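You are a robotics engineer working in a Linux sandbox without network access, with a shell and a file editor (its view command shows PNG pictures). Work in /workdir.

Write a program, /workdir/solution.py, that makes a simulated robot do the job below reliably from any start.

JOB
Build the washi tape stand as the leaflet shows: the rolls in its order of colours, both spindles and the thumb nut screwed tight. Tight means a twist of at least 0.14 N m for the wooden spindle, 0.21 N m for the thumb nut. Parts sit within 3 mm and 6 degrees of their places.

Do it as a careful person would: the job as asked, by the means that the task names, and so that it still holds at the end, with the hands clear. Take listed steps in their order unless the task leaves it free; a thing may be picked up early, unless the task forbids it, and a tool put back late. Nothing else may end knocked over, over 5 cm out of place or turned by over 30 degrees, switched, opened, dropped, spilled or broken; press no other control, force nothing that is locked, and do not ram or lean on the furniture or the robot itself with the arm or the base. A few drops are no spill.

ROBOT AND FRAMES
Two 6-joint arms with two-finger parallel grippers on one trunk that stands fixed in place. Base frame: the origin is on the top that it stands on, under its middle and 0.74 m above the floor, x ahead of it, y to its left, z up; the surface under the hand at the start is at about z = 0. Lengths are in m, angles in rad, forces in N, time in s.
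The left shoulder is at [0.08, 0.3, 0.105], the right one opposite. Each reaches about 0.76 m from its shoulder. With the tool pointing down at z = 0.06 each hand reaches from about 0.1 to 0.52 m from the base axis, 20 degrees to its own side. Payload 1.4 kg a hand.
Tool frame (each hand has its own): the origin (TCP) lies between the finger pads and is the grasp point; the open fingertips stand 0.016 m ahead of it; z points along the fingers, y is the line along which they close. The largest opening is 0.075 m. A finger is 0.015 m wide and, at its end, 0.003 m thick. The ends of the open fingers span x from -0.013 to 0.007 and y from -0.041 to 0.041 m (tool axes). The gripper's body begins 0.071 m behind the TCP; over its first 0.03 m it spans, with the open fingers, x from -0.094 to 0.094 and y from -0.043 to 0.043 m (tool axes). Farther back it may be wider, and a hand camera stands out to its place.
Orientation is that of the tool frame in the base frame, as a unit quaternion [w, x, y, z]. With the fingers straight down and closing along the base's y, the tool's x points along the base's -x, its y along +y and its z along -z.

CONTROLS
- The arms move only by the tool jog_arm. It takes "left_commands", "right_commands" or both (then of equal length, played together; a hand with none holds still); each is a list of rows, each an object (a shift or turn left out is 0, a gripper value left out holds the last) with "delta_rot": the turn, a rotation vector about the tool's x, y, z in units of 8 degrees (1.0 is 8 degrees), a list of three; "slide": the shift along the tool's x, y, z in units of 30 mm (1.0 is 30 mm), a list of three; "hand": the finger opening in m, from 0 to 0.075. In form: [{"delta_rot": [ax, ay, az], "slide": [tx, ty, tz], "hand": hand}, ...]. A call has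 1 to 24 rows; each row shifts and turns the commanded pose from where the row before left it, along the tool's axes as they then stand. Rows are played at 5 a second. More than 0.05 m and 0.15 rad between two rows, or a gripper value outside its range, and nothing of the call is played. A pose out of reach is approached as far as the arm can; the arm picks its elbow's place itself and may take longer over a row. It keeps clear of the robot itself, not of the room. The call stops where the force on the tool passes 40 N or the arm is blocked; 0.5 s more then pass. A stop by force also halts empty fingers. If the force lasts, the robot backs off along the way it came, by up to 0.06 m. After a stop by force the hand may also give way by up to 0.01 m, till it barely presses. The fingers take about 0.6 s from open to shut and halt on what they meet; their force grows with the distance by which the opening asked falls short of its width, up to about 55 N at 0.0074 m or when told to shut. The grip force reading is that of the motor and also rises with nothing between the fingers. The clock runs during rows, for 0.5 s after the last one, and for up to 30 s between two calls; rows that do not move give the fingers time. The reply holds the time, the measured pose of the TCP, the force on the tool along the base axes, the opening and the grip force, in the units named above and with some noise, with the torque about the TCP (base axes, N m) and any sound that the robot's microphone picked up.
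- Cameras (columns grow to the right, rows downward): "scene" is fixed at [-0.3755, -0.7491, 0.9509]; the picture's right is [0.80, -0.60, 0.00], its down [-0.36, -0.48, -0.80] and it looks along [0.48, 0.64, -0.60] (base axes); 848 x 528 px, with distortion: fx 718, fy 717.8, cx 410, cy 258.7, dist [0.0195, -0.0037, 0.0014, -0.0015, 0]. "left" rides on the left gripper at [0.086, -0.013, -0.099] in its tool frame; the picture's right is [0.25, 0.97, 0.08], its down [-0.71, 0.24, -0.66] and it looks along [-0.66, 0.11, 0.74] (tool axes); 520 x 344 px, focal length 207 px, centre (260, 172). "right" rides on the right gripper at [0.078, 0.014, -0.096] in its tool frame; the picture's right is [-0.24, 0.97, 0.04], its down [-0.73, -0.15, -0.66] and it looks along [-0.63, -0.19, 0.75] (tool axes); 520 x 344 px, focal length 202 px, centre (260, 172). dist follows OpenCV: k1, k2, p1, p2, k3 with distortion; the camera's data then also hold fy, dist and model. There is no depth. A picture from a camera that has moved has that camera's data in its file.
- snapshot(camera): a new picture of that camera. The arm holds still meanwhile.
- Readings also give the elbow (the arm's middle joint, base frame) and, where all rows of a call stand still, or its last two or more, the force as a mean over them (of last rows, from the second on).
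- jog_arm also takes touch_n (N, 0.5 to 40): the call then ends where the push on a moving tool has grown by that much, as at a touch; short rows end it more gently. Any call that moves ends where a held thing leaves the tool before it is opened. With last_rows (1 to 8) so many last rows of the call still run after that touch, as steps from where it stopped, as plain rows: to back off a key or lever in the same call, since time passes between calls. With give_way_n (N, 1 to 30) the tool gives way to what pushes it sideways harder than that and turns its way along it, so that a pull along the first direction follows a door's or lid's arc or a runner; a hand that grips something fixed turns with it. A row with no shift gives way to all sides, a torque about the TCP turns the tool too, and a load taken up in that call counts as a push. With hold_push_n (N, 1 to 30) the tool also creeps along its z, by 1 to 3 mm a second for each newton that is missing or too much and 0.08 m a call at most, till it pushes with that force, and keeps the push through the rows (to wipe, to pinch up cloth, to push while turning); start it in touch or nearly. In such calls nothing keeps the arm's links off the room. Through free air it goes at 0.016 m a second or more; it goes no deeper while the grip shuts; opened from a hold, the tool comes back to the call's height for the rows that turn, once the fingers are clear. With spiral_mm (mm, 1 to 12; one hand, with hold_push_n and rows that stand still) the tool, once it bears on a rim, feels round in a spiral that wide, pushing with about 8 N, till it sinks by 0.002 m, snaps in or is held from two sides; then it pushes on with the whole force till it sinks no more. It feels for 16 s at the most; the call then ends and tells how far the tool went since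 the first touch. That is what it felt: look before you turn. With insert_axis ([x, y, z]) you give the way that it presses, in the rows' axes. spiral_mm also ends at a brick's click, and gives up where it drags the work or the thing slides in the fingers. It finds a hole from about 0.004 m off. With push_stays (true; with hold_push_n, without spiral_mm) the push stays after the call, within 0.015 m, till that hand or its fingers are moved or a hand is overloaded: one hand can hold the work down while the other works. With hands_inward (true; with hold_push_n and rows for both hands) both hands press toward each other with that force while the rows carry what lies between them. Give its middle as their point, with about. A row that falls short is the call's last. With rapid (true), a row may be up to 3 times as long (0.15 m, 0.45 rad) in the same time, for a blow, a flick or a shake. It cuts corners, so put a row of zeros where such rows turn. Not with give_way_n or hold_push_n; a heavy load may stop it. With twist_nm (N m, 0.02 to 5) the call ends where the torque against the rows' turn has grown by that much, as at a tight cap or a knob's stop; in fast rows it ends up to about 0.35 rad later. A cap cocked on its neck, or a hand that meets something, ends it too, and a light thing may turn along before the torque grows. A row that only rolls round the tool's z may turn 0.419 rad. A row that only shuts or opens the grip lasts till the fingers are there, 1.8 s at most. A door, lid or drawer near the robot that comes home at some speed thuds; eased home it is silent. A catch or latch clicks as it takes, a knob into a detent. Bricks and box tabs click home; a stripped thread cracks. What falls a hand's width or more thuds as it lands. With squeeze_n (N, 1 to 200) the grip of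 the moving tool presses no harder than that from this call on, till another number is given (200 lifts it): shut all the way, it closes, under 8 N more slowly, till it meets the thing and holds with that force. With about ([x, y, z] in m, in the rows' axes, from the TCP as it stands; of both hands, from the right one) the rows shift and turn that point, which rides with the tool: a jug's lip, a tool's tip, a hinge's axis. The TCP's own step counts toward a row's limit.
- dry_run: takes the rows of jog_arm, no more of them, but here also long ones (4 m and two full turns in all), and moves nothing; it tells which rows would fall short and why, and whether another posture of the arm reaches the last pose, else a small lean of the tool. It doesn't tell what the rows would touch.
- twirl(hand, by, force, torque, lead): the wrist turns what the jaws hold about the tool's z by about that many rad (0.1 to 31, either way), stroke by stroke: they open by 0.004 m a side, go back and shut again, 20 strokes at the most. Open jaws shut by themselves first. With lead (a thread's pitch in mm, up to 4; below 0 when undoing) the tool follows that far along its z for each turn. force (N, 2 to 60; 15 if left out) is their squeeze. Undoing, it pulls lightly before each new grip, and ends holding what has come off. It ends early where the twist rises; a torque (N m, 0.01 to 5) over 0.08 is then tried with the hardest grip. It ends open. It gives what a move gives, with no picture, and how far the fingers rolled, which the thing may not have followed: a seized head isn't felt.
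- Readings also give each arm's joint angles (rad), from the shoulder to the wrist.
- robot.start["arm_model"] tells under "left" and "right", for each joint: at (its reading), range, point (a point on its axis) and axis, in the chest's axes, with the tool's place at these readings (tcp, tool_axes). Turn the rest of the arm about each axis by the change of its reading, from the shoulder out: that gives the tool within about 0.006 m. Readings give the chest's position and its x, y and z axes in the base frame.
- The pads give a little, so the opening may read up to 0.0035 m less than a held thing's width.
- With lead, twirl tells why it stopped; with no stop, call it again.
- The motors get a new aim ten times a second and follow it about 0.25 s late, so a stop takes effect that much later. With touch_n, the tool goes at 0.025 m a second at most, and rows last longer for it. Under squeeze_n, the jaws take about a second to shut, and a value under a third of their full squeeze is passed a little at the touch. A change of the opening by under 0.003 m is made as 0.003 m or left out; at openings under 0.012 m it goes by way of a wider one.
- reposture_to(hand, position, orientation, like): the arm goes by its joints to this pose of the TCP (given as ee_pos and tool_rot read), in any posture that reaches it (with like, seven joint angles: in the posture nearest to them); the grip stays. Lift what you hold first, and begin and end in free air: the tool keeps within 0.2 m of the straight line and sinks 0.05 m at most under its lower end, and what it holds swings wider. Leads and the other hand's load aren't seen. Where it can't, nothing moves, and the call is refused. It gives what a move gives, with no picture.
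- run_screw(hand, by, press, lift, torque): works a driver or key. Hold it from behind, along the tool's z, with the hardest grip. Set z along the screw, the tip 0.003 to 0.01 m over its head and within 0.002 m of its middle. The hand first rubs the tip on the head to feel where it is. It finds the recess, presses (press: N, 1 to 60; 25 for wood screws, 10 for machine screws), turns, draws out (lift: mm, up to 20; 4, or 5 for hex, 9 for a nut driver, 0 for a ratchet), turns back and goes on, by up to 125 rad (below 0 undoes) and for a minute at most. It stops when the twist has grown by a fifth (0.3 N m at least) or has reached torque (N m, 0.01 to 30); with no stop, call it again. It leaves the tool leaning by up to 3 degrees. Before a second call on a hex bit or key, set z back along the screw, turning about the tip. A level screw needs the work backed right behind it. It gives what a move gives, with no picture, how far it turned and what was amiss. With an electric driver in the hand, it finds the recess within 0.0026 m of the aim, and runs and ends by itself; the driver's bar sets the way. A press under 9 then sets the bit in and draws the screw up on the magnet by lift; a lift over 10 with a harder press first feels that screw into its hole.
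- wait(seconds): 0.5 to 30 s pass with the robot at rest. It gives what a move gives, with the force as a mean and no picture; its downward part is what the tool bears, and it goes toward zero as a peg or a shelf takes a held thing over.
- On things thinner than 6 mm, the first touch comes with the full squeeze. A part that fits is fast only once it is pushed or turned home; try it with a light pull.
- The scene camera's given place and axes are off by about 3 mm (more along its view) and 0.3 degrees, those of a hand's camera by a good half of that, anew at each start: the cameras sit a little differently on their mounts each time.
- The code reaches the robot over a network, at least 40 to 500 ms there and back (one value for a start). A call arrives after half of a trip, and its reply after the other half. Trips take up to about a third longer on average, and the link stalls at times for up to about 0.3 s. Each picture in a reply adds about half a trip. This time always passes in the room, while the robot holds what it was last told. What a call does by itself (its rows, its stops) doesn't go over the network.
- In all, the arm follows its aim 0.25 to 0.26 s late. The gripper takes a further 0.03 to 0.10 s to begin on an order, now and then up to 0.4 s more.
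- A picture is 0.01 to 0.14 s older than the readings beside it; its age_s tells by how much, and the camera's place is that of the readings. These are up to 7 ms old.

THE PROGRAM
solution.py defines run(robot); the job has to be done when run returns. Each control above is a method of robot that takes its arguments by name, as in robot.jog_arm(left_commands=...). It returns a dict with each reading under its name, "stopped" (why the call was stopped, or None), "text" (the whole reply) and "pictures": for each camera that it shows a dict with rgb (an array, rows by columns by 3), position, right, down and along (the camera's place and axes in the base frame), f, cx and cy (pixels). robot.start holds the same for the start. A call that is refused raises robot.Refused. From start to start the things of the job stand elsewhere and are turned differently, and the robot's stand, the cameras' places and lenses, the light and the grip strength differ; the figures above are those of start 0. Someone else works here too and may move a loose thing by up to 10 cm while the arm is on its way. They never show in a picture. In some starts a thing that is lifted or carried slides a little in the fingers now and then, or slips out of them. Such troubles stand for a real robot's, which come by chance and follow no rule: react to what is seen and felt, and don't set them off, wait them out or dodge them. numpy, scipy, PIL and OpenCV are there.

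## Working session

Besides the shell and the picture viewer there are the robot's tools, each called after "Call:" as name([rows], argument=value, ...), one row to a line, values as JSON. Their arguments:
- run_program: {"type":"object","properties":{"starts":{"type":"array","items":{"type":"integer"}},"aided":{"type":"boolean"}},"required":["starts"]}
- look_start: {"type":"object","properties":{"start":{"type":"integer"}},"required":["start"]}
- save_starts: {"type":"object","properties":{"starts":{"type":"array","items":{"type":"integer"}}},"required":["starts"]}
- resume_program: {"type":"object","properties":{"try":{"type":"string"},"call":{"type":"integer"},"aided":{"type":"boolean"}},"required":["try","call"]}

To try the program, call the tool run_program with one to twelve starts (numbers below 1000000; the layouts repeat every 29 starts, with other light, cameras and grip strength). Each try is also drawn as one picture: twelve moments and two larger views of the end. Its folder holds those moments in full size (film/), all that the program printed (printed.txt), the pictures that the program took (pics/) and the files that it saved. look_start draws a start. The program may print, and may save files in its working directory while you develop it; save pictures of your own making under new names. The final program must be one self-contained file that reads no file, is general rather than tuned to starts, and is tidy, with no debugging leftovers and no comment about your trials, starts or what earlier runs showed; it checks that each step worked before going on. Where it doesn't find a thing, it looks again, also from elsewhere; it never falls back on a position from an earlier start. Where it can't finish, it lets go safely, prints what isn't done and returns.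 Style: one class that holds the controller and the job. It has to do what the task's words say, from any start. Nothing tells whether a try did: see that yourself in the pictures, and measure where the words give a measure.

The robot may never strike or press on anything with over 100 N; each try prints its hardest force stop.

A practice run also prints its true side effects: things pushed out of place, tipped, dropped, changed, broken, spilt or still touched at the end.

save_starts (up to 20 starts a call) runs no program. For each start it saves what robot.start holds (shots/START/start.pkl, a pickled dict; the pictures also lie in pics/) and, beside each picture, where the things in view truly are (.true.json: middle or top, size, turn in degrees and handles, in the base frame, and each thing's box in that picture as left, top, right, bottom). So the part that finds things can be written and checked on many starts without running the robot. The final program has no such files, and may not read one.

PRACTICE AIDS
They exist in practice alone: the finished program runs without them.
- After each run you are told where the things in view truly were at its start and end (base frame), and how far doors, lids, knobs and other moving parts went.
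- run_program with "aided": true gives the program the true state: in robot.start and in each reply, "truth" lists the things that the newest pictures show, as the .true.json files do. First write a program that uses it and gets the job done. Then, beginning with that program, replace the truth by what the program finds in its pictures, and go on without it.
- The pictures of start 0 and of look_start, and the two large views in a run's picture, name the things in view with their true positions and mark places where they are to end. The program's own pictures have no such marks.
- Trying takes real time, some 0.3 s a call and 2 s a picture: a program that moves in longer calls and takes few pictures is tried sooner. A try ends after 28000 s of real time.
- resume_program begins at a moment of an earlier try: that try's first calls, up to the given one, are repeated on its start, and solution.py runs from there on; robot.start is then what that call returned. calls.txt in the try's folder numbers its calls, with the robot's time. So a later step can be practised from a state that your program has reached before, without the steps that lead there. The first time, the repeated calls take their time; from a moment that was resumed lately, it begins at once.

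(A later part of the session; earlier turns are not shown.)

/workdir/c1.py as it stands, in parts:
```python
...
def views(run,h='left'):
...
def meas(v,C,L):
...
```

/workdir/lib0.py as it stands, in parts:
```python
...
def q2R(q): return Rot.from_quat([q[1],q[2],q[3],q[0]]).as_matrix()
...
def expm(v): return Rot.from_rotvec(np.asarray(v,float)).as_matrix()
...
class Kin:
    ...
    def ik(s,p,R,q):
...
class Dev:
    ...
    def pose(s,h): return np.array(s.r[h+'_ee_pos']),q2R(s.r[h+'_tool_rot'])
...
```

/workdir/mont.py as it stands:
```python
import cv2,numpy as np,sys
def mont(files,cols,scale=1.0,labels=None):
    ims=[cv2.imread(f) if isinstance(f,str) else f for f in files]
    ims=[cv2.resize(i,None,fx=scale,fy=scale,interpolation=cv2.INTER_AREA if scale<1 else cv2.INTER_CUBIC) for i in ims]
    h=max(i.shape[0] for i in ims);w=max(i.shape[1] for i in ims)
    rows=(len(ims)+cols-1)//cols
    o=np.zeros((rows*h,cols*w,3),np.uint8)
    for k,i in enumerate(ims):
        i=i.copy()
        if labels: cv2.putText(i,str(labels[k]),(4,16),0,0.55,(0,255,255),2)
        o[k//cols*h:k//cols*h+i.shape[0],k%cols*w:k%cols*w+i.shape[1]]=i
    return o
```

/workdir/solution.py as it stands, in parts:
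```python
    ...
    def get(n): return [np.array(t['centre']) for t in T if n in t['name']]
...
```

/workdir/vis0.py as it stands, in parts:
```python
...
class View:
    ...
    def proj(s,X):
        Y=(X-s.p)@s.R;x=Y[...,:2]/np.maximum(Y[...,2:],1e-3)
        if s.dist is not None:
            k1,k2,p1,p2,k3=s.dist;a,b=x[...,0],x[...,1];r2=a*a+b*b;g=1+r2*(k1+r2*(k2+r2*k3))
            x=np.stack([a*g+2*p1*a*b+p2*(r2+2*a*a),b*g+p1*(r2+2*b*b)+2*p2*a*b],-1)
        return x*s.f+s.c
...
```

View /workdir/tmp/m1.jpg

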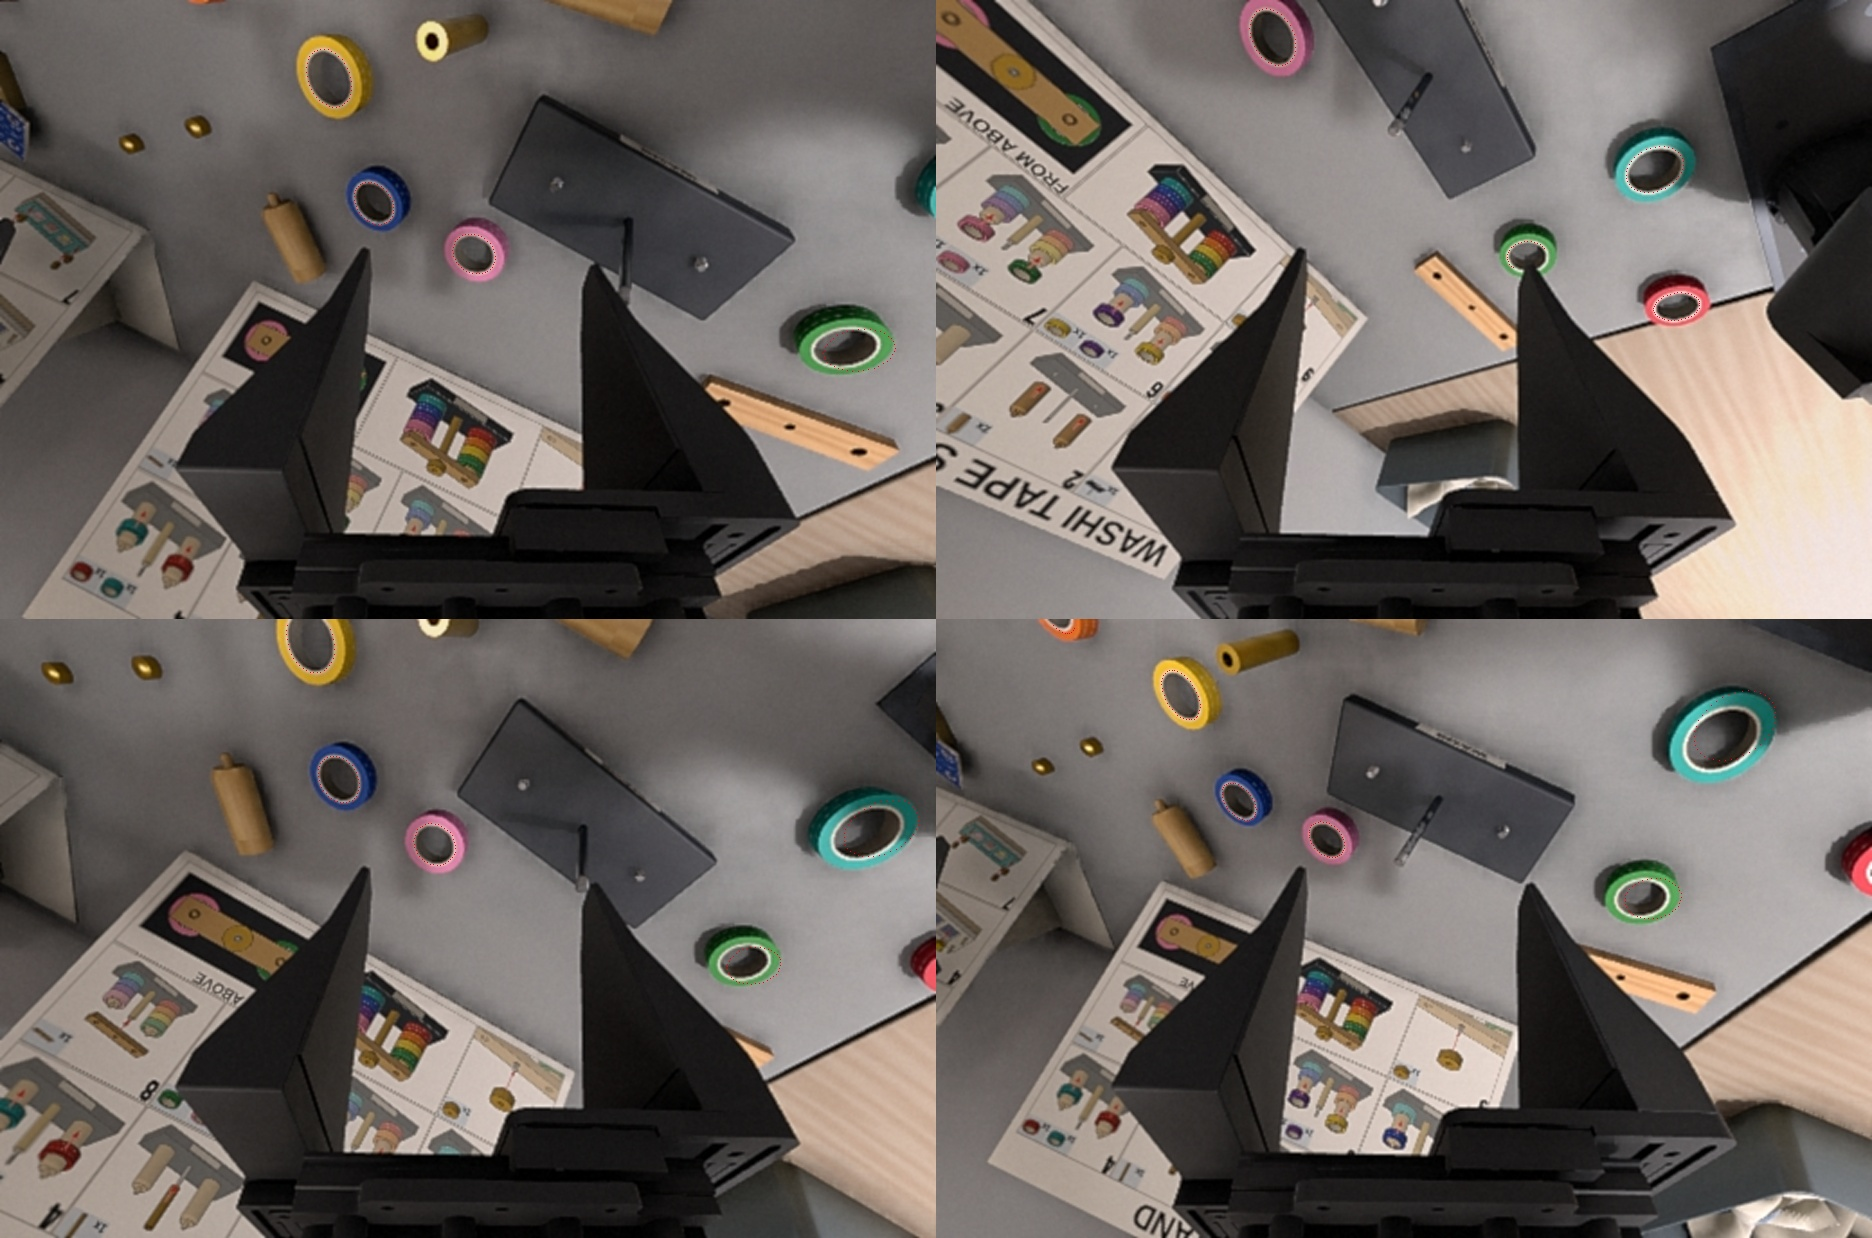

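```bash
cd /workdir && cat > c4.py <<'E'
from c1 import *
st=pickle.load(open('shots/0/start.pkl','rb'));K=Kin(st['arm_model']['left'],np.array([0,0,0.105]))
def grav(q):
    p,R,P,A=K.fk(q,True)
    cs=[(P[1]+P[2])/2,(P[2]+P[3])/2,(P[3]+P[4])/2,P[5],p+R@[-0.0446,0,-0.09]];ms=[1.47,0.98,0.47,0.4,0.7]
    return np.array([sum(A[j]@np.cross(cs[k]-P[j],[0,0,-9.81*ms[k]]) for k in range(5) if k+1>=j) for j in range(6)])
for run in sys.argv[1:]:
    V,log=views(run);T=log[0][2]['truth']
    C=np.array([t['centre'] for t in T if 'roll' in t['name']])+[0,0,0.0075];C[:,2]=C[:,2].mean()
    cal={v['k']:v for v in pickle.load(open(f'tmp/cal_{run}.pkl','rb'))}
    V=[v for v in V if v.k in cal]
    mp=np.mean([v.mp for v in V],0);mR=Rot.from_matrix([v.mR for v in V]).mean().as_matrix()
    for v in V:
        v.p=cal[v.k]['p'];v.R=cal[v.k]['R'];v.m=meas(v,C,1.5)
        v.q=K.ik(v.tp,v.R0@mR.T,v.q)[0];v.g=grav(v.q);v.f0=v.f.copy();v.c0=v.c.copy()
        qs=[np.array(r['left_joint angles'])[[0,1,3,4,5,6]] for n,a,r in log[:v.k+1] if 'time' in r]
        v.dq=qs[-1]-qs[-2] if len(qs)>1 else 0*qs[0]
    for terms in (['off','tool','base','lens'],['off'],['off','tool'],['off','tool','flex'],['off','tool','base'],['off','tool','base','flex'],['off','tool','base','gain'],['off','tool','base','dir'],['off','tool','flex','dir','sign'],['off','tool','base','flex','dir','sign','lens']):
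        def f(x):
            Cn=C.copy();Cn[:,:2]+=x[:16].reshape(-1,2)
            d=dict(zip(terms,x[16:].reshape(-1,6)));z=np.zeros(6);o=[]
            for v in V:
                q=v.q+d['off']+d.get('sign',z)*np.tanh(v.g/0.03)*[0,0,0,1,1,0]+d.get('flex',z)*v.g+d.get('gain',z)*(v.q-K.at)+d.get('dir',z)*np.tanh(v.dq/0.02)
                p,R=K.fk(q);t=d.get('tool',z);p=p+R@t[:3];R=R@expm(t[3:])
                b=d.get('base',z);oo=np.array([0.06,0.3,0]);p=expm(b[3:])@(p-oo)+oo+b[:3];R=expm(b[3:])@R
                l=d.get('lens',z);v.f=v.f0*(1+l[0]);v.c=v.c0+l[1:3]*200;v.dist=[l[3],0,0,0,0]
                v.p=p+R@mp;v.R=R@mR
                X,uv,n,idx,ui=v.m;v.e=((v.proj(Cn[idx]+0.0155*U[ui])-uv)*n).sum(1);o.append(v.e)
            return np.r_[np.concatenate(o),x[:16]/0.0005,x[16:]/0.05,d.get('tool',z)/0.003]
        r=least_squares(f,np.zeros(16+6*len(terms)),loss='soft_l1',f_scale=0.3,max_nfev=25,x_scale=1e-3);f(r.x)
        e=np.array([np.sqrt((v.e**2).mean()) for v in V])
        V=[v for v,ee in zip(V,e) if np.median(np.abs(v.e))<1]
        print(run,len(V),terms,'rms',np.median(e).round(3),np.sort(e)[-4:].round(2))
        if len(terms)>4:
            for t,x in zip(terms,r.x[16:].reshape(-1,6)): print('     ',t,(x*1e3).round(1))
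E
export OMP_NUM_THREADS=1 OPENBLAS_NUM_THREADS=1; python3 c4.py 005_start4 005_start13 >tmp/o1 & python3 c4.py 005_start6 006_start33 > tmp/o2; wait; cat tmp/o1 tmp/o2
```

```text
005_start4 31 ['off', 'tool', 'base', 'lens'] rms 0.347 [0.53 0.69 0.71 1.16]
005_start4 28 ['off'] rms 0.561 [1.3  1.33 2.25 2.39]
005_start4 28 ['off', 'tool'] rms 0.382 [0.57 0.58 0.67 1.03]
005_start4 28 ['off', 'tool', 'flex'] rms 0.342 [0.51 0.56 0.6  0.6 ]
005_start4 28 ['off', 'tool', 'base'] rms 0.312 [0.49 0.55 0.58 0.61]
005_start4 28 ['off', 'tool', 'base', 'flex'] rms 0.332 [0.45 0.47 0.5  0.55]
005_start4 28 ['off', 'tool', 'base', 'gain'] rms 0.318 [0.46 0.5  0.51 0.51]
005_start4 28 ['off', 'tool', 'base', 'dir'] rms 0.224 [0.33 0.35 0.4  0.51]
005_start4 28 ['off', 'tool', 'flex', 'dir', 'sign'] rms 0.254 [0.37 0.38 0.4  0.71]
      off [ -18.2   -8.6   25.8 -238.9  -44.8  -21.9]
      tool [-0.2 -1.1 -2.  -1.1 -3.6 11.6]
      flex [-0.   0.6 -2.8  7.5 -3.5 -4.8]
      dir [-1.8 -0.1  0.1 -0.2 -0.8 -0.2]
      sign [  0.   -0.   -0.  227.1   0.5   0. ]
005_start4 28 ['off', 'tool', 'base', 'flex', 'dir', 'sign', 'lens'] rms 0.213 [0.28 0.31 0.31 0.56]
      off [  -6.5    3.2    8.9 -192.8  -45.9  -33.6]
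      tool [-0.6 -1.1 -0.5  0.1 -1.4  0.1]
      base [  1.4   2.3  -1.4   0.8 -15.7   6.5]
      flex [-0.   0.5 -0.9  6.2  7.9  3.6]
      dir [-1.8 -0.4 -0.1 -0.4 -0.9 -0.4]
      sign [  0.    0.    0.  187.6   0.1  -0. ]
      lens [ 0.7  1.8 -1.5  0.8  0.   0. ]
005_start13 31 ['off', 'tool', 'base', 'lens'] rms 0.543 [3.8  4.19 4.74 6.17]
005_start13 27 ['off'] rms 0.984 [2.13 2.48 3.38 4.25]
005_start13 27 ['off', 'tool'] rms 0.521 [1.55 1.94 2.4  3.89]
005_start13 27 ['off', 'tool', 'flex'] rms 0.484 [1.54 1.96 2.2  3.77]
005_start13 27 ['off', 'tool', 'base'] rms 0.506 [1.55 1.92 2.36 3.91]
005_start13 27 ['off', 'tool', 'base', 'flex'] rms 0.494 [1.58 1.95 2.2  3.72]
005_start13 27 ['off', 'tool', 'base', 'gain'] rms 0.494 [1.56 1.97 2.27 3.63]
005_start13 27 ['off', 'tool', 'base', 'dir'] rms 0.398 [1.6  1.89 2.33 3.9 ]
005_start13 27 ['off', 'tool', 'flex', 'dir', 'sign'] rms 0.335 [1.71 1.79 1.95 3.78]
      off [-40.7 -11.9  12.9  45.2 -50.  107.2]
      tool [ 1.2 -1.3 -1.6 -2.1  0.4 -2.7]
      flex [ 0.   1.3  2.2  4.6 10.1  9.3]
      dir [-2.   0.5  0.2  0.1  0.1 -0.2]
      sign [-0.  -0.   0.   1.9  0.1  0. ]
005_start13 27 ['off', 'tool', 'base', 'flex', 'dir', 'sign', 'lens'] rms 0.351 [1.73 1.86 1.89 3.71]
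      off [ -1.9 -20.1  43.5  37.2 -50.2 117.6]
      tool [-0.2  0.2 -0.4 -0.8 -0.3  7.3]
      base [16.3 11.3  1.  15.6 -3.8  2. ]
      flex [ 0.   1.1 -1.9  6.3  1.8 11.4]
      dir [-2.1 -0.1 -0.   0.2  0.1  0.1]
      sign [0.  0.  0.  2.5 0.6 0. ]
      lens [-7.8  1.5 -0.  -3.5  0.   0. ]
005_start6 25 ['off', 'tool', 'base', 'lens'] rms 0.734 [1.96 1.97 2.07 2.08]
005_start6 20 ['off'] rms 1.132 [1.97 2.05 2.2  2.2 ]
005_start6 20 ['off', 'tool'] rms 0.593 [1.91 2.03 2.18 2.21]
005_start6 20 ['off', 'tool', 'flex'] rms 0.57 [1.92 2.04 2.14 2.2 ]
005_start6 20 ['off', 'tool', 'base'] rms 0.55 [1.96 2.12 2.25 2.26]
005_start6 20 ['off', 'tool', 'base', 'flex'] rms 0.497 [1.97 2.16 2.28 2.29]
005_start6 20 ['off', 'tool', 'base', 'gain'] rms 0.548 [1.91 2.03 2.22 2.22]
005_start6 20 ['off', 'tool', 'base', 'dir'] rms 0.496 [1.99 2.08 2.23 2.28]
005_start6 20 ['off', 'tool', 'flex', 'dir', 'sign'] rms 0.455 [2.   2.15 2.17 2.26]
      off [ 15.  -13.7  12.2 -48.6  -8.2  12.4]
      tool [ 1.9  0.6 -3.5 -0.9  0.6 -0.1]
      flex [  0.    1.4   0.4   2.    4.5 -18.6]
      dir [-2.2 -0.9 -0.4  0.  -0.7 -0.5]
      sign [-0.   0.   0.   1.6  1.1  0. ]
005_start6 20 ['off', 'tool', 'base', 'flex', 'dir', 'sign', 'lens'] rms 0.458 [1.99 2.04 2.11 2.13]
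      off [ -2.6  -0.2   4.5 -48.2  -9.3  10.3]
      tool [ 2.9 -1.1 -3.5 -0.7  1.2  0. ]
      base [-9.9  0.9  0.1  1.  -8.1  2.6]
      flex [-0.   0.6  0.8 -0.7 -0.5 -6.7]
      dir [-2.  -0.5 -0.2 -0.2 -0.6 -0.1]
      sign [-0.   0.  -0.   1.3  1.1 -0. ]
      lens [ 0.4 -7.4 -4.1  2.7  0.   0. ]
006_start33 12 ['off', 'tool', 'base', 'lens'] rms 0.377 [2.15 2.22 2.46 2.79]
006_start33 11 ['off'] rms 0.58 [2.54 2.81 2.96 3.3 ]
006_start33 11 ['off', 'tool'] rms 0.459 [0.71 1.97 2.38 2.86]
006_start33 11 ['off', 'tool', 'flex'] rms 0.424 [0.71 2.02 2.42 2.8 ]
006_start33 11 ['off', 'tool', 'base'] rms 0.429 [0.5  2.23 2.23 3.32]
006_start33 11 ['off', 'tool', 'base', 'flex'] rms 0.408 [0.48 1.85 2.05 3.07]
006_start33 11 ['off', 'tool', 'base', 'gain'] rms 0.426 [0.46 1.28 2.08 2.31]
006_start33 11 ['off', 'tool', 'base', 'dir'] rms 0.327 [0.5  1.59 2.33 3.2 ]
006_start33 11 ['off', 'tool', 'flex', 'dir', 'sign'] rms 0.403 [0.47 1.77 2.66 2.68]
      off [-21.    2.7  38.4 -22.9 -48.3 -36.2]
      tool [  0.6  -0.5 -10.2  -5.1  -1.2   0.1]
      flex [ 0.  -0.2 -2.3 -0.1  0.5  0.4]
      dir [-2.4 -2.4 -0.3  6.4 -3.8  1.4]
      sign [-0.   0.   0.  -0.7 -9.6  0. ]
006_start33 11 ['off', 'tool', 'base', 'flex', 'dir', 'sign', 'lens'] rms 0.357 [0.37 1.77 1.91 2.35]
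      off [-10.7  -5.6  41.1 -19.5 -52.2 -36.7]
      tool [ 1.8 -1.7 -1.1 -6.2 -6.   0.1]
      base [  4.1  -0.3  10.3   3.6 -12.8  10.7]
      flex [-0.   1.3 -1.5 16.9  0.7  0.2]
      dir [-1.8 -0.3  0.6  4.8 -1.8  1.9]
      sign [ 0.   0.   0.  -6.8 -3.6 -0. ]
      lens [13.7 -5.6  2.1  2.6  0.   0. ]
```

```bash
cd /workdir && cat > c5.py <<'E'
from lib0 import *
import cv2
st=pickle.load(open('shots/0/start.pkl','rb'));K=Kin(st['arm_model']['left'],np.array([0,0,0.105]))
im=np.full((900,1800,3),255,np.uint8)
for ri,run in enumerate(['005_start4','005_start13','005_start6']):
    log=pickle.load(open(f'runs/{run}/log.pkl','rb'))
    r=log[0][2];p=np.array(r['left_ee_pos']);R=q2R(r['left_tool_rot']);q=np.array(r['left_joint angles'])[[0,1,3,4,5,6]]
    for n,a,r in log[1:]:
        if n!='jog_arm': continue
        qs=[K.ik(p,R,q)[0]]
        for row in a['left_commands']:
            p=p+R@np.array(row.get('slide',[0,0,0]))*0.03;R=R@expm(np.array(row.get('delta_rot',[0,0,0]))*np.radians(8))
            if 'delta_rot' in row: qs.append(K.ik(p,R,qs[-1])[0])
        q=K.ik(np.array(r['left_ee_pos']),q2R(r['left_tool_rot']),qs[-1])[0]
        e=qs[-1]-q;d=qs[-1]-qs[-2]
        for j in range(6):
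            cv2.circle(im,(int(150+300*j+np.clip(d[j],-.14,.14)*1000),int(150+300*ri-e[j]*4000)),3,(255,0,0),-1)
    for j in range(6):
        cv2.line(im,(150+300*j,0),(150+300*j,900),(0,0,0))
        for e in (-0.02,-0.01,0,0.01,0.02): cv2.line(im,(10+300*j,int(150+300*ri-e*4000)),(290+300*j,int(150+300*ri-e*4000)),(0,0,0) if e==0 else (200,200,200))
cv2.imwrite('tmp/m1.png',cv2.resize(im,None,fx=0.8,fy=0.8,interpolation=cv2.INTER_AREA))
E
python3 c5.py
cat > v5.py <<'E'
from vis0 import *
ims=[]
for i in range(29):
    s=pickle.load(open(f'shots/{i}/start.pkl','rb'));v=View(s['pictures']['scene'])
    import json
    z0=[t for t in json.load(open(f'shots/{i}/pics/000_scene.true.json'))['things'] if 'base' in t['name']][0]['foot_top_z'][0]
    xs=np.arange(0.7,-0.15,-0.004);ys=np.arange(0.75,-0.5,-0.004)
    X=np.stack(np.broadcast_arrays(xs[:,None],ys[None],z0),-1);m=v.proj(X).astype(np.float32)
    im=cv2.remap(v.rgb[...,::-1].copy(),m[...,0],m[...,1],cv2.INTER_LINEAR)
    for x in np.arange(0,0.7,0.1):
        for y in np.arange(-0.4,0.75,0.1): cv2.circle(im,(int(round((0.75-y)/0.004)),int(round((0.7-x)/0.004))),1 if abs(x-0.5)<0.01 or abs(y)<0.01 else 0,(0,0,255),-1)
    ims.append(im)
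cv2.imwrite('tmp/m1.jpg',mont(ims,6,1,list(range(29))))
E
python3 v5.py
```

```text
(no output)
```

View /workdir/tmp/m1.png

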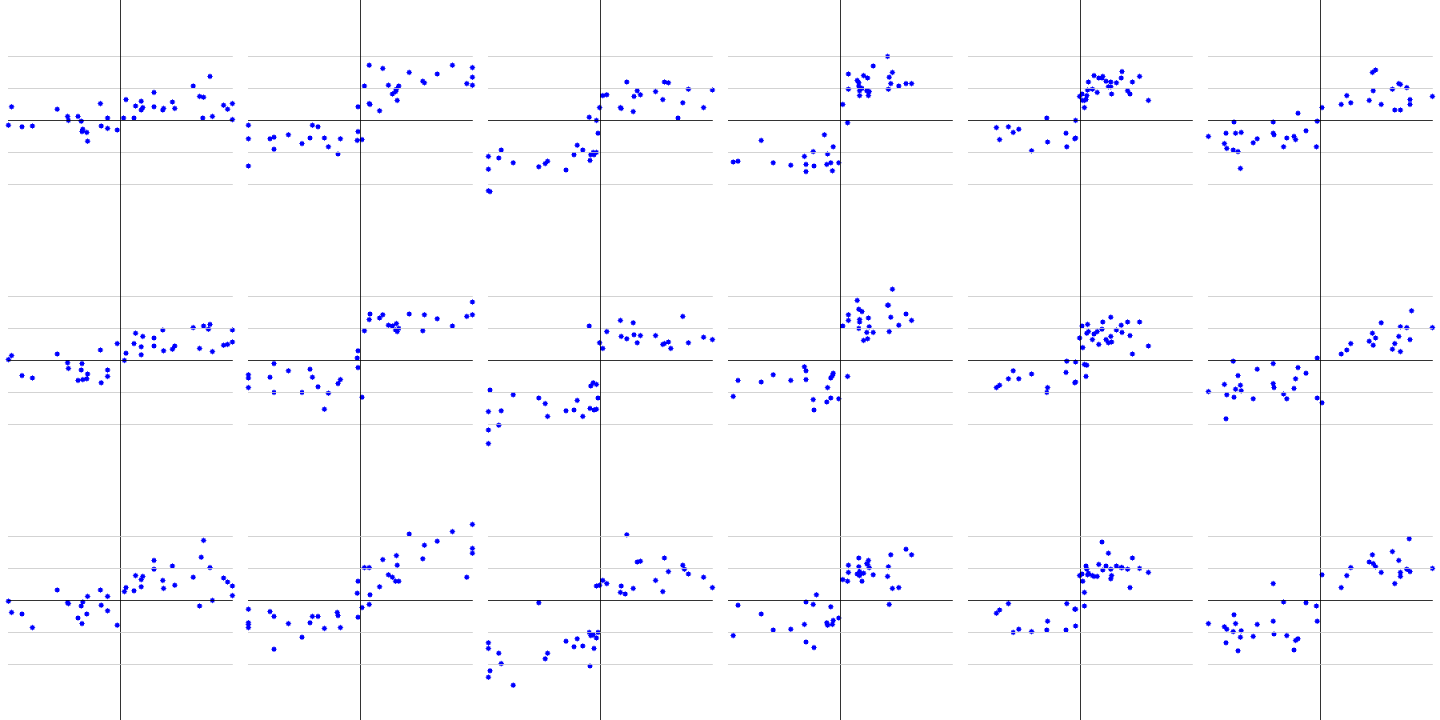

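View /workdir/tmp/m1.jpg

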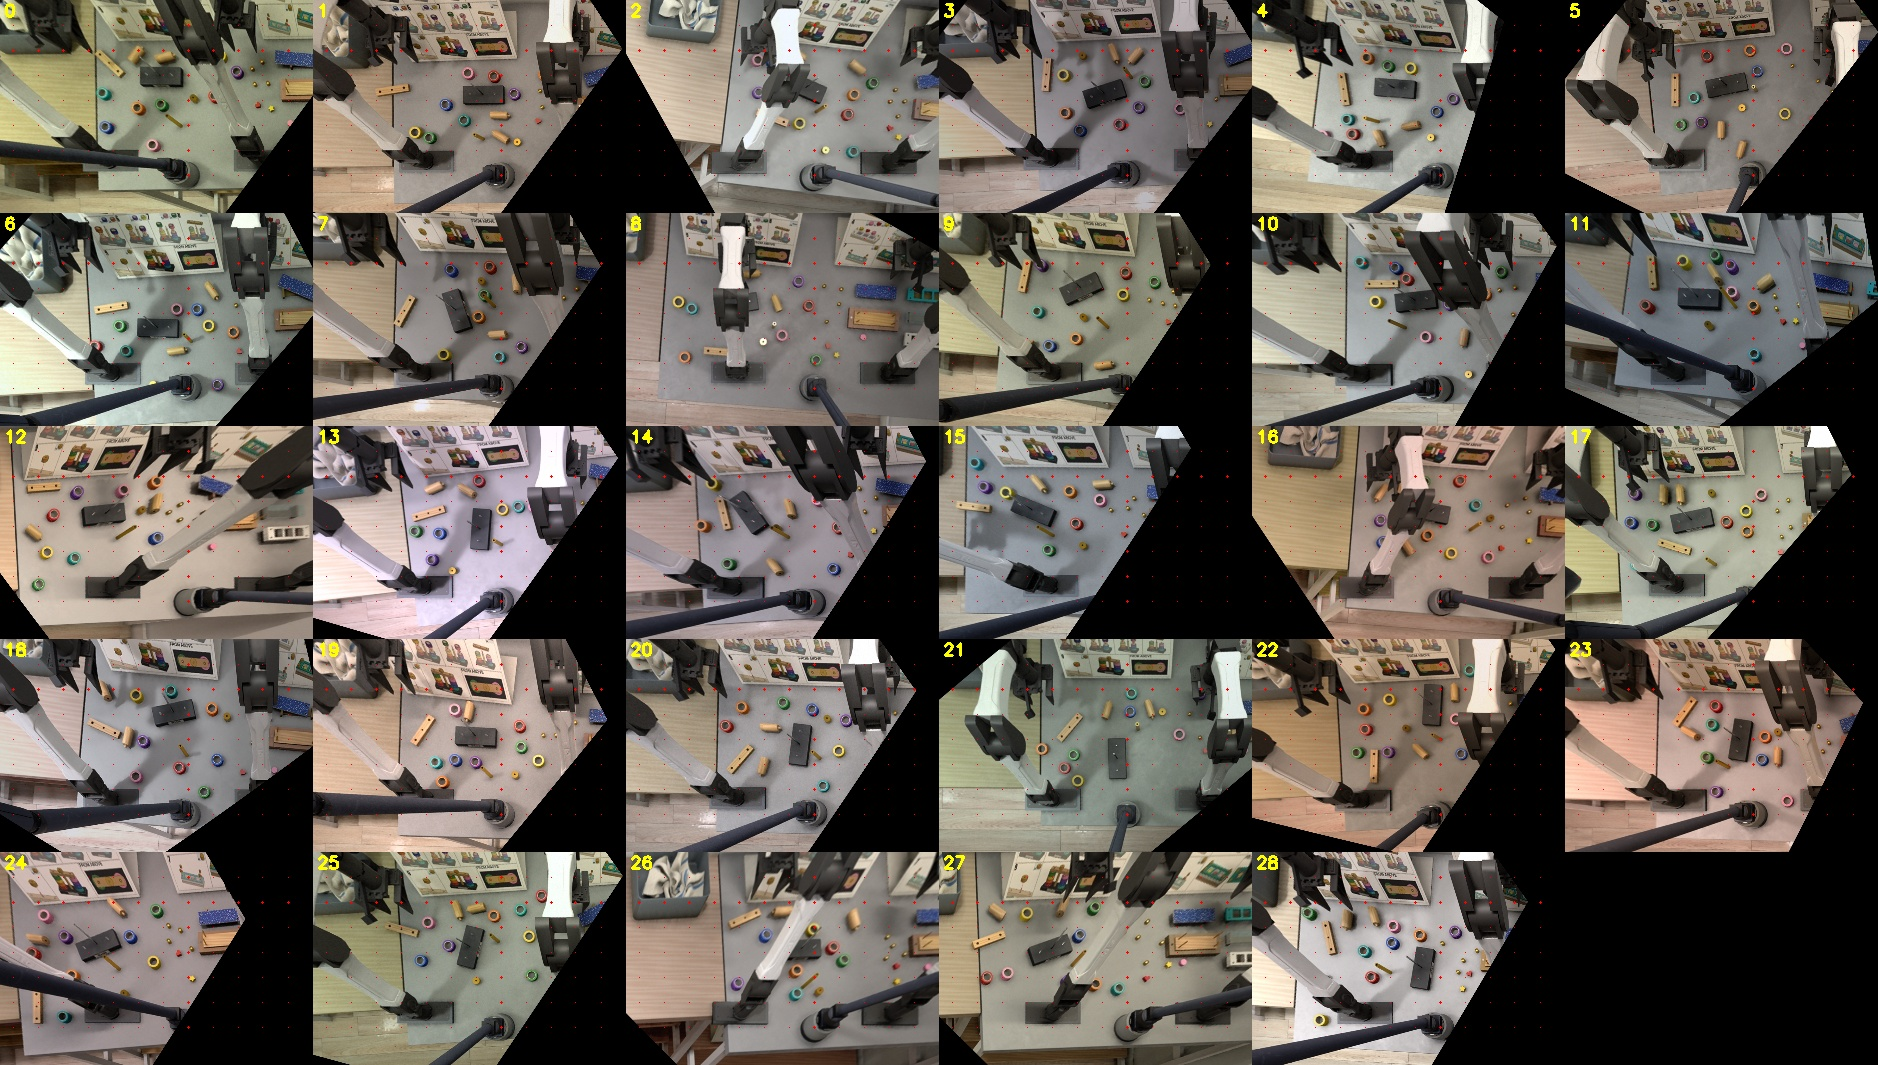

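```bash
cd /workdir && cat > v6.py <<'E'
from vis0 import *
import json,collections
S=collections.defaultdict(list)
a=np.linspace(0,2*np.pi,24,endpoint=False);U=np.c_[np.cos(a),np.sin(a),0*a]
for i in range(40):
    s=pickle.load(open(f'shots/{i}/start.pkl','rb'))
    for cam in ('scene','left'):
        v=View(s['pictures'][cam]);T=json.load(open(f'shots/{i}/pics/000_{cam}.true.json'))['things']
        H,W=v.im.shape[:2]
        def samp(X):
            uv=v.proj(X).round().astype(int);ok=(uv>=0).all(1)&(uv<[W,H]).all(1);return v.im[uv[ok,1],uv[ok,0]]
        g=np.stack(np.broadcast_arrays(np.arange(0.1,0.45,0.01)[:,None],np.arange(-0.15,0.36,0.01)[None],0),-1).reshape(-1,3)
        c=samp(g);c=c[c.sum(1)>np.median(c.sum(1))];w=np.median(c,0)
        im=v.im/w;u=(2*im[...,0]-im[...,1]-im[...,2])/2;vv=(im[...,1]-im[...,2])*0.866;ch=np.hypot(u,vv);sat=ch/(im.max(2)+0.05)
        S['white',cam].append([w.mean(),w[0]/w[1],w[2]/w[1]])
        for t in T:
            l,tp,r,b=t['box']
            if (r-l)*(b-tp)<150: continue
            sl=(slice(tp,b),slice(l,r));m=ch[sl]>=np.percentile(ch[sl],75)
            S[t['name'],cam].append([np.degrees(np.arctan2(np.median(vv[sl][m]),np.median(u[sl][m]))),np.median(sat[sl][m]),np.median(ch[sl][m])])
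            if 'base' in t['name']: S['base lum',cam].append([np.percentile(im[sl].mean(2),q) for q in (10,25,90)])
for k in sorted(S):
    A=np.array(S[k])
    if len(A)>5 and 'iron' not in k[0]: print(k,len(A),*[np.nanpercentile(A[:,j],[0,10,50,90,100]).round(2 if j or 'lum' in k[0] else 0) for j in range(3)])
E
python3 v6.py 2>/dev/null
```

```text
(no output)
```

```bash
cd /workdir && sed -i "s/l,tp,r,b=t\['box'\]/l,tp,r,b=t.get('box') or (0,0,0,0)/" v6.py && python3 -W ignore v6.py 2>&1 | tail -40
```

```text
Traceback (most recent call last):
  File "/workdir/v6.py", line 19, in <module>
    sl=(slice(tp,b),slice(l,r));m=ch[sl]>=np.percentile(ch[sl],75)
                                          ~~~~~~~~~~~~~^^^^^^^^^^^
IndexError: index -1 is out of bounds for axis 0 with size 0
```

```bash
cd /workdir && sed -i "s/if (r-l)\*(b-tp)<150: continue/if (r-l)*(b-tp)<150 or min(l,tp)<0 or r>W or b>H: continue/" v6.py && python3 -W ignore v6.py 2>&1 | tail -40 | sed 's/ dotty washi//'
```

```text
('base lum', 'left') 29 [0.12 0.18 0.35 0.49 0.56] [0.14 0.34 0.44 0.56 0.61] [0.55 0.69 0.87 0.99 1.28]
('base lum', 'scene') 40 [0.19 0.25 0.31 0.39 0.48] [0.23 0.32 0.38 0.44 0.55] [0.78 0.85 0.92 1.01 1.06]
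('blue roll', 'left') 12 [-136. -136. -133. -130. -130.] [0.48 0.5  0.56 0.58 0.59] [0.4  0.4  0.53 0.61 0.62]
('blue roll', 'scene') 37 [-137. -135. -133. -131. -129.] [0.27 0.43 0.48 0.53 0.57] [0.15 0.34 0.46 0.52 0.63]
('brass press cap', 'scene') 15 [41. 42. 44. 45. 47.] [0.47 0.54 0.6  0.67 0.67] [0.43 0.46 0.49 0.61 0.68]
('brass tube', 'scene') 34 [40. 40. 43. 47. 54.] [0.29 0.52 0.65 0.73 0.78] [0.38 0.43 0.5  0.56 0.67]
('green roll', 'left') 10 [114. 122. 125. 128. 129.] [0.37 0.37 0.38 0.44 0.58] [0.25 0.26 0.3  0.33 0.38]
('green roll', 'scene') 39 [ 43. 116. 122. 128. 134.] [0.3  0.33 0.37 0.41 0.68] [0.21 0.25 0.31 0.37 0.48]
('keeper bar', 'left') 33 [29. 31. 34. 39. 41.] [0.23 0.25 0.3  0.35 0.37] [0.25 0.31 0.39 0.49 0.63]
('keeper bar', 'scene') 39 [28. 30. 34. 38. 39.] [0.16 0.28 0.31 0.35 0.38] [0.16 0.34 0.4  0.47 0.5 ]
('orange roll', 'left') 9 [20. 24. 26. 27. 28.] [0.55 0.55 0.59 0.62 0.63] [0.57 0.65 0.7  0.9  0.95]
('orange roll', 'scene') 38 [18. 22. 26. 29. 33.] [0.41 0.46 0.56 0.6  0.66] [0.49 0.51 0.67 0.79 0.84]
('pink roll', 'left') 11 [-36. -33. -24. -19. -15.] [0.18 0.21 0.28 0.3  0.32] [0.22 0.24 0.36 0.41 0.5 ]
('pink roll', 'scene') 36 [-32. -29. -23. -16. -12.] [0.2  0.22 0.26 0.29 0.35] [0.2  0.25 0.32 0.39 0.42]
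('purple roll', 'left') 13 [-92. -92. -88. -85. -84.] [0.37 0.38 0.41 0.46 0.47] [0.29 0.3  0.41 0.51 0.53]
('purple roll', 'scene') 37 [-93. -91. -87. -84. -79.] [0.3  0.33 0.38 0.41 0.44] [0.16 0.26 0.31 0.38 0.42]
('red roll', 'left') 16 [-6.  0.  3.  5.  9.] [0.55 0.58 0.65 0.74 0.79] [0.34 0.45 0.64 0.79 0.86]
('red roll', 'scene') 40 [-4. -2.  3.  8. 10.] [0.46 0.48 0.56 0.64 0.73] [0.42 0.51 0.57 0.67 0.73]
('starry backing board', 'scene') 7 [-135. -135. -133. -131. -129.] [0.44 0.45 0.49 0.54 0.57] [0.35 0.36 0.41 0.42 0.43]
('teal roll', 'left') 14 [-179. -179. -174.  178.  179.] [0.49 0.5  0.55 0.66 0.71] [0.43 0.5  0.64 0.69 0.7 ]
('teal roll', 'scene') 37 [-180. -178.  167.  179.  180.] [0.4  0.42 0.49 0.56 0.59] [0.35 0.38 0.45 0.57 0.61]
('thumb nut', 'left') 6 [38. 39. 43. 46. 46.] [0.48 0.54 0.63 0.69 0.71] [0.45 0.47 0.55 0.62 0.63]
('thumb nut', 'scene') 33 [38. 41. 44. 48. 67.] [0.18 0.47 0.61 0.68 0.74] [0.35 0.45 0.58 0.8  1.12]
('white', 'left') 40 [107. 135. 161. 196. 228.] [0.93 0.97 1.02 1.1  1.14] [0.83 0.88 0.95 1.02 1.06]
('white', 'scene') 40 [115. 127. 157. 187. 206.] [0.93 0.96 1.02 1.1  1.18] [0.85 0.89 0.95 1.04 1.11]
('wooden spindle', 'left') 35 [29. 31. 35. 38. 42.] [0.29 0.31 0.35 0.38 0.4 ] [0.26 0.33 0.42 0.48 0.55]
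('wooden spindle', 'scene') 77 [27. 31. 35. 38. 41.] [0.18 0.32 0.35 0.38 0.42] [0.11 0.33 0.42 0.52 0.57]
('yellow roll', 'left') 12 [49. 50. 52. 55. 57.] [0.49 0.52 0.61 0.66 0.71] [0.66 0.66 0.76 0.91 0.96]
('yellow roll', 'scene') 37 [46. 47. 51. 53. 64.] [0.44 0.45 0.56 0.62 0.66] [0.5  0.54 0.7  0.83 0.94]
```

```bash
cd /workdir && df -h . | tail -1 && mkdir -p src && cat > src/a_head.py <<'E'
"""Builds the washi tape stand of the leaflet.

The parts are found by fitting their outlines to the pictures. One Kalman filter holds the parts' poses together with
the errors of the arms' readings and of the cameras' mounts, so that every picture also calibrates the robot.
All poses are in the table frame: the base frame, shifted so that the table top is z = 0.
"""
from types import SimpleNamespace as Record

import cv2
import numpy as np
from scipy.spatial.transform import Rotation

# The kit, in metres.
PLATE_HALF = (0.080, 0.035)
PLATE_TOP = 0.014
ROD_TOP = 0.102
STUD_TOP = 0.024
STUD_OFFSET = 0.048
SPINDLE_RADIUS = 0.014
SPINDLE_SHOULDER = 0.064
SPINDLE_LENGTH = 0.073
TUBE_RADIUS = 0.007
TUBE_LENGTH = 0.0645
ROLL_RADIUS = 0.022
ROLL_HEIGHT = 0.015
BAR_HALF = (0.065, 0.014)
BAR_HEIGHT = 0.010
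NUT_RADIUS = 0.014
NUT_HEIGHT = 0.014
SPINDLE_TWIST = 0.14
NUT_TWIST = 0.21

# The leaflet's rolls from the bottom up, as (left, right) for someone who faces the label on the base.
ROLL_LAYERS = (("red", "teal"), ("orange", "blue"), ("yellow", "purple"), ("green", "pink"))
# Hues in degrees, in a picture that is balanced so that the table is grey.
HUES = {"red": 3, "orange": 26, "yellow": 52, "green": 124, "teal": 182, "blue": 227, "purple": 273, "pink": 337,
        "wood": 35, "brass": 43}

UP = np.array([0.0, 0.0, 1.0])
TOOL_DOWN = np.diag([-1.0, 1.0, -1.0])
FINGERTIP = 0.016
FULL_OPENING = 0.075
# By how much each joint trails its aim through friction, and the play of the first joint (rad).
JOINT_LAG = np.array([0.002, 0.007, 0.008, 0.008, 0.006, 0.004])
SHOULDER_PLAY = 0.002

# An arm's share of the filter state, and the spread of each entry before anything has been seen.
OFFSET, STAND, MOUNT, FLEX, SLACK = slice(0, 6), slice(6, 12), slice(12, 18), slice(18, 24), slice(24, 30)
ARM_SPREAD = np.array([0.02, 0.02, 0.03, 0.05, 0.05, 0.08] + [0.01] * 3 + [0.015] * 3 + [0.002] * 3 + [0.004] * 3
                      + [1e-6, 0.001, 0.002, 0.006, 0.006, 0.008] + [0.001, 0.0007, 0.0007, 0.0015, 0.0015, 0.0015])
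SCENE_SPREAD = np.array([0.004, 0.004, 0.008, 0.006, 0.006, 0.006])


def spin(vector):
    """The rotation matrix of a rotation vector."""
    return Rotation.from_rotvec(np.array(vector, float)).as_matrix()


def rotation_vector(matrix):
    return Rotation.from_matrix(matrix).as_rotvec()


def about(axis, angle):
    """Rotation matrices about the x, y or z axis, for one angle or an array of them."""
    k = "xyz".index(axis)
    i, j = (k + 1) % 3, (k + 2) % 3
    matrix = np.zeros(np.shape(angle) + (3, 3))
    matrix[..., k, k] = 1
    matrix[..., i, i] = matrix[..., j, j] = np.cos(angle)
    matrix[..., j, i] = np.sin(angle)
    matrix[..., i, j] = -np.sin(angle)
    return matrix


def length(vectors):
    return np.sqrt(np.einsum("...i,...i", vectors, vectors))


def unit(vectors):
    return vectors / (length(vectors)[..., None] + 1e-12)


def wrap(angle):
    return (angle + np.pi) % (2 * np.pi) - np.pi


def heading(vector):
    return np.arctan2(vector[..., 1], vector[..., 0])


def align(a, b):
    """The shortest rotation that takes the unit vector a to b."""
    axis = np.cross(a, b)
    return spin(unit(axis) * np.arctan2(length(axis), a @ b))


def twists(origin, axes, point):
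    """How `point` shifts and turns as a frame at `origin` shifts along and turns about its `axes` (6 x 6)."""
    return np.block([[axes, np.cross(axes.T, point - origin).T], [np.zeros((3, 3)), axes]])


def sweep(profile, half=(0.0, 0.0), at=0.0, marked=()):
    """Edge samples of the surface that a (radius, height) profile sweeps round an upright axis or a rectangle.

    A row holds the point, its stretch of the edge, the normals of the two faces that meet there, and the way in which
    the colour fades across the edge. That last is set only at the `marked` corners of the profile, which show even
    where they are no part of the silhouette.
    """
    centres, angles = [], []
    corners = np.array([[1, 1], [-1, 1], [-1, -1], [1, -1], [1, 1]]) * half
    for k in range(4):
        for angle in np.linspace(0, np.pi / 2, 3 if half[0] else 12, endpoint=False):
            centres.append(corners[k])
            angles.append(k * np.pi / 2 + angle)
        for share in np.linspace(0, 1, int(length(corners[k + 1] - corners[k]) / 0.003), endpoint=False):
            centres.append(corners[k] + share * (corners[k + 1] - corners[k]))
            angles.append((k + 1) * np.pi / 2)
    centres = np.c_[centres, np.zeros(len(angles))] + [at, 0, 0]
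    radial = np.c_[np.cos(angles), np.sin(angles), np.zeros(len(angles))]
    profile = np.array(profile, float)
    slopes = unit(np.diff(profile, axis=0))
    rings = [centres + r * radial + z * UP for r, z in profile]
    faces = [dz * radial - dr * UP for dr, dz in slopes]
    rows = []
    for i in range(1, len(profile) - 1):
        stretch = (np.roll(rings[i], -1, 0) - np.roll(rings[i], 1, 0)) / 2
        wall = faces[i] if abs(slopes[i, 1]) > abs(slopes[i - 1, 1]) else faces[i - 1]
        rows.append(np.stack([rings[i], stretch, faces[i - 1], faces[i], unit(wall * [1, 1, 0]) * (i in marked)], 1))
    for i, face in enumerate(faces):
        count = int(np.ceil((profile[i + 1, 1] - profile[i, 1]) / 0.003)) if slopes[i, 1] > 0.1 else 0
        sides = unit(face + np.roll(face, 1, 0)), unit(face + np.roll(face, -1, 0))
        for k in range(count):
            stretch = (rings[i + 1] - rings[i]) / count
            rows.append(np.stack([rings[i] + (k + 0.5) * stretch, stretch, *sides, 0 * face], 1))
    return np.concatenate(rows)


def hole(radius, height, at=0.0):
    """The rim of a darker or paler disc in a top face."""
    return sweep([(radius + 0.001, height), (radius, height), (0, height - 0.0001)], at=at, marked=[1])


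def solid(low, high, radius, half=(0.0, 0.0), at=(0.0, 0.0), bore=-1.0):
    """An upright cylinder, ring or box."""
    return Record(low=low, high=high, radius=radius, half=np.array(half), at=np.array(at), bore=bore)


def distance_to(solids, points):
    """The signed distance from points to the nearest of some solids."""
    nearest = np.full(points.shape[:-1], np.inf)
    for body in solids:
        beyond = np.abs(points[..., :2] - body.at) - body.half
        out = length(np.maximum(beyond, 0)) + np.minimum(np.maximum(beyond[..., 0], beyond[..., 1]), 0)
        side = np.maximum(out - body.radius, body.bore - out)
        end = np.maximum(body.low - points[..., 2], points[..., 2] - body.high)
        inside = np.minimum(np.maximum(side, end), 0)
        nearest = np.minimum(nearest, np.hypot(np.maximum(side, 0), np.maximum(end, 0)) + inside)
    return nearest


def shape(edges, solids):
    edges = np.concatenate(edges)
    height = max(body.high for body in solids)
    middle = UP * height / 2
    return Record(edges=edges, solids=solids, height=height, middle=middle, size=length(edges[:, 0] - middle).max())


def drum(radius, height, **options):
    return sweep([(radius - 0.001, 0), (radius, 0), (radius, height), (radius - 0.001, height)], **options)


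# Each part has its origin in the middle of its underside, as it sits in the finished stand.
SHAPES = {
    "base": shape([sweep([(0, 0), (0.0006, 0), (0.002, 0.0014), (0.002, PLATE_TOP - 0.0014), (0.0006, PLATE_TOP),
                          (0, PLATE_TOP)], half=np.subtract(PLATE_HALF, 0.002))],
                  [solid(0, PLATE_TOP - 0.0005, 0.0015, np.subtract(PLATE_HALF, 0.002)), solid(0, ROD_TOP, 0.003),
                   solid(0, STUD_TOP, 0.003, at=(STUD_OFFSET, 0)), solid(0, STUD_TOP, 0.003, at=(-STUD_OFFSET, 0))]),
    "spindle": shape([sweep([(0.0035, 0.001), (0.0035, 0), (SPINDLE_RADIUS, 0), (SPINDLE_RADIUS, 0.060),
                             (0.011, SPINDLE_SHOULDER), (0.004, SPINDLE_SHOULDER), (0.004, 0.072),
                             (0.003, SPINDLE_LENGTH), (0, SPINDLE_LENGTH)], marked=[1])],
                     [solid(0, 0.060, SPINDLE_RADIUS), solid(0, SPINDLE_SHOULDER, 0.011),
                      solid(0, SPINDLE_LENGTH, 0.0035)]),
    "tube": shape([drum(TUBE_RADIUS, TUBE_LENGTH), hole(0.0038, TUBE_LENGTH)], [solid(0, TUBE_LENGTH, TUBE_RADIUS)]),
    "roll": shape([drum(ROLL_RADIUS, ROLL_HEIGHT, marked=[2]), hole(0.0165, ROLL_HEIGHT)],
                  [solid(0, ROLL_HEIGHT, ROLL_RADIUS, bore=0.015)]),
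    "bar": shape([drum(0, BAR_HEIGHT, half=BAR_HALF), hole(0.0038, BAR_HEIGHT),
                  hole(0.005, BAR_HEIGHT, STUD_OFFSET), hole(0.005, BAR_HEIGHT, -STUD_OFFSET)],
                 [solid(0, BAR_HEIGHT, 0, BAR_HALF)]),
    "nut": shape([drum(NUT_RADIUS, NUT_HEIGHT), hole(0.0035, NUT_HEIGHT)], [solid(0, NUT_HEIGHT, NUT_RADIUS)]),
}


def finger_section(z):
    """A finger's thickness and how far it flares toward the tool's -x, at a place along the tool's z."""
    thickness = np.interp(z, [-0.045, -0.0075, FINGERTIP], [0.0255, 0.008, 0.003])
    flare = np.interp(z, [-0.055, -0.04, -0.02, 0, FINGERTIP], [0.09, 0.055, 0.03, 0.014, 0.005])
    return thickness, flare


def inside_gripper(points, gap, margin):
    """Whether points in the tool frame lie in the fingers or in the gripper's body."""
    x, y, z = points[..., 0], np.abs(points[..., 1]), points[..., 2]
    thickness, flare = finger_section(z)
    finger = (z < FINGERTIP + margin) & (y > gap / 2 - margin) & (y < gap / 2 + thickness + margin)
    body = (z < -0.057 + margin) & (y < 0.045 + margin)
    return (finger | body) & (x < 0.007 + margin) & (x > -flare - margin)


def project(view, points):
    """The pixels (column, row) at which a view shows points."""
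    local = (points - view.p) @ view.R
    flat = local[..., :2] / np.maximum(local[..., 2:], 1e-3)
    if view.dist is not None:
        k1, k2, p1, p2, k3 = view.dist
        x, y = flat[..., 0], flat[..., 1]
        r2 = np.minimum(x * x + y * y, 2.0)
        gain = 1 + r2 * (k1 + r2 * (k2 + r2 * k3))
        flat = np.stack([x * gain + 2 * p1 * x * y + p2 * (r2 + 2 * x * x),
                         y * gain + p1 * (r2 + 2 * y * y) + 2 * p2 * x * y], -1)
    return flat * view.focal + view.centre


def cast(view, pixels, height):
    """Where the rays through pixels meet a level plane."""
    flat = (pixels - view.centre) / view.focal
    for _ in range(1 if view.dist is None else 3):
        rays = np.concatenate([flat, np.ones_like(flat[..., :1])], -1) @ view.R.T
        flat = flat + (pixels - project(view, view.p + rays)) / view.focal
    return view.p + rays * (height - view.p[2]) / np.minimum(rays[..., 2:], -0.02)


def pixel_motion(view, points, origin):
    """How the pixels of points move as their body shifts, and turns about `origin` (n x 2 x 6)."""
    local = (points - view.p) @ view.R
    depth = np.maximum(local[:, 2], 1e-3)[:, None, None]
    shift = (view.R.T[:2] - local[:, :2, None] / depth * view.R.T[2]) * view.focal[:, None] / depth
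    return np.concatenate([shift, np.cross((points - origin)[:, None], shift)], -1)


def in_frame(view, pixels, margin=3):
    return ((pixels > margin) & (pixels < np.array(view.image.shape[1::-1]) - 1 - margin)).all(-1)


def sample(image, pixels):
    """An image's values at a two-dimensional array of pixels."""
    return cv2.remap(image, np.clip(pixels, -9, 9999).astype(np.float32), None, cv2.INTER_LINEAR,
                     borderMode=cv2.BORDER_REPLICATE)


def chroma(colours):
    """Colours as complex numbers whose angle is the hue; grey is zero."""
    return colours @ np.exp(2j * np.pi / 3 * np.arange(3)).astype(np.complex64)


def hue_error(tints, colour):
    """How many degrees the hues of some chroma values lie from a named colour."""
    return np.abs(np.degrees(np.angle(tints * np.exp(-1j * np.radians(HUES[colour])))))


E
cat > src/b_ctrl.py <<'E'
class StandBuilder:
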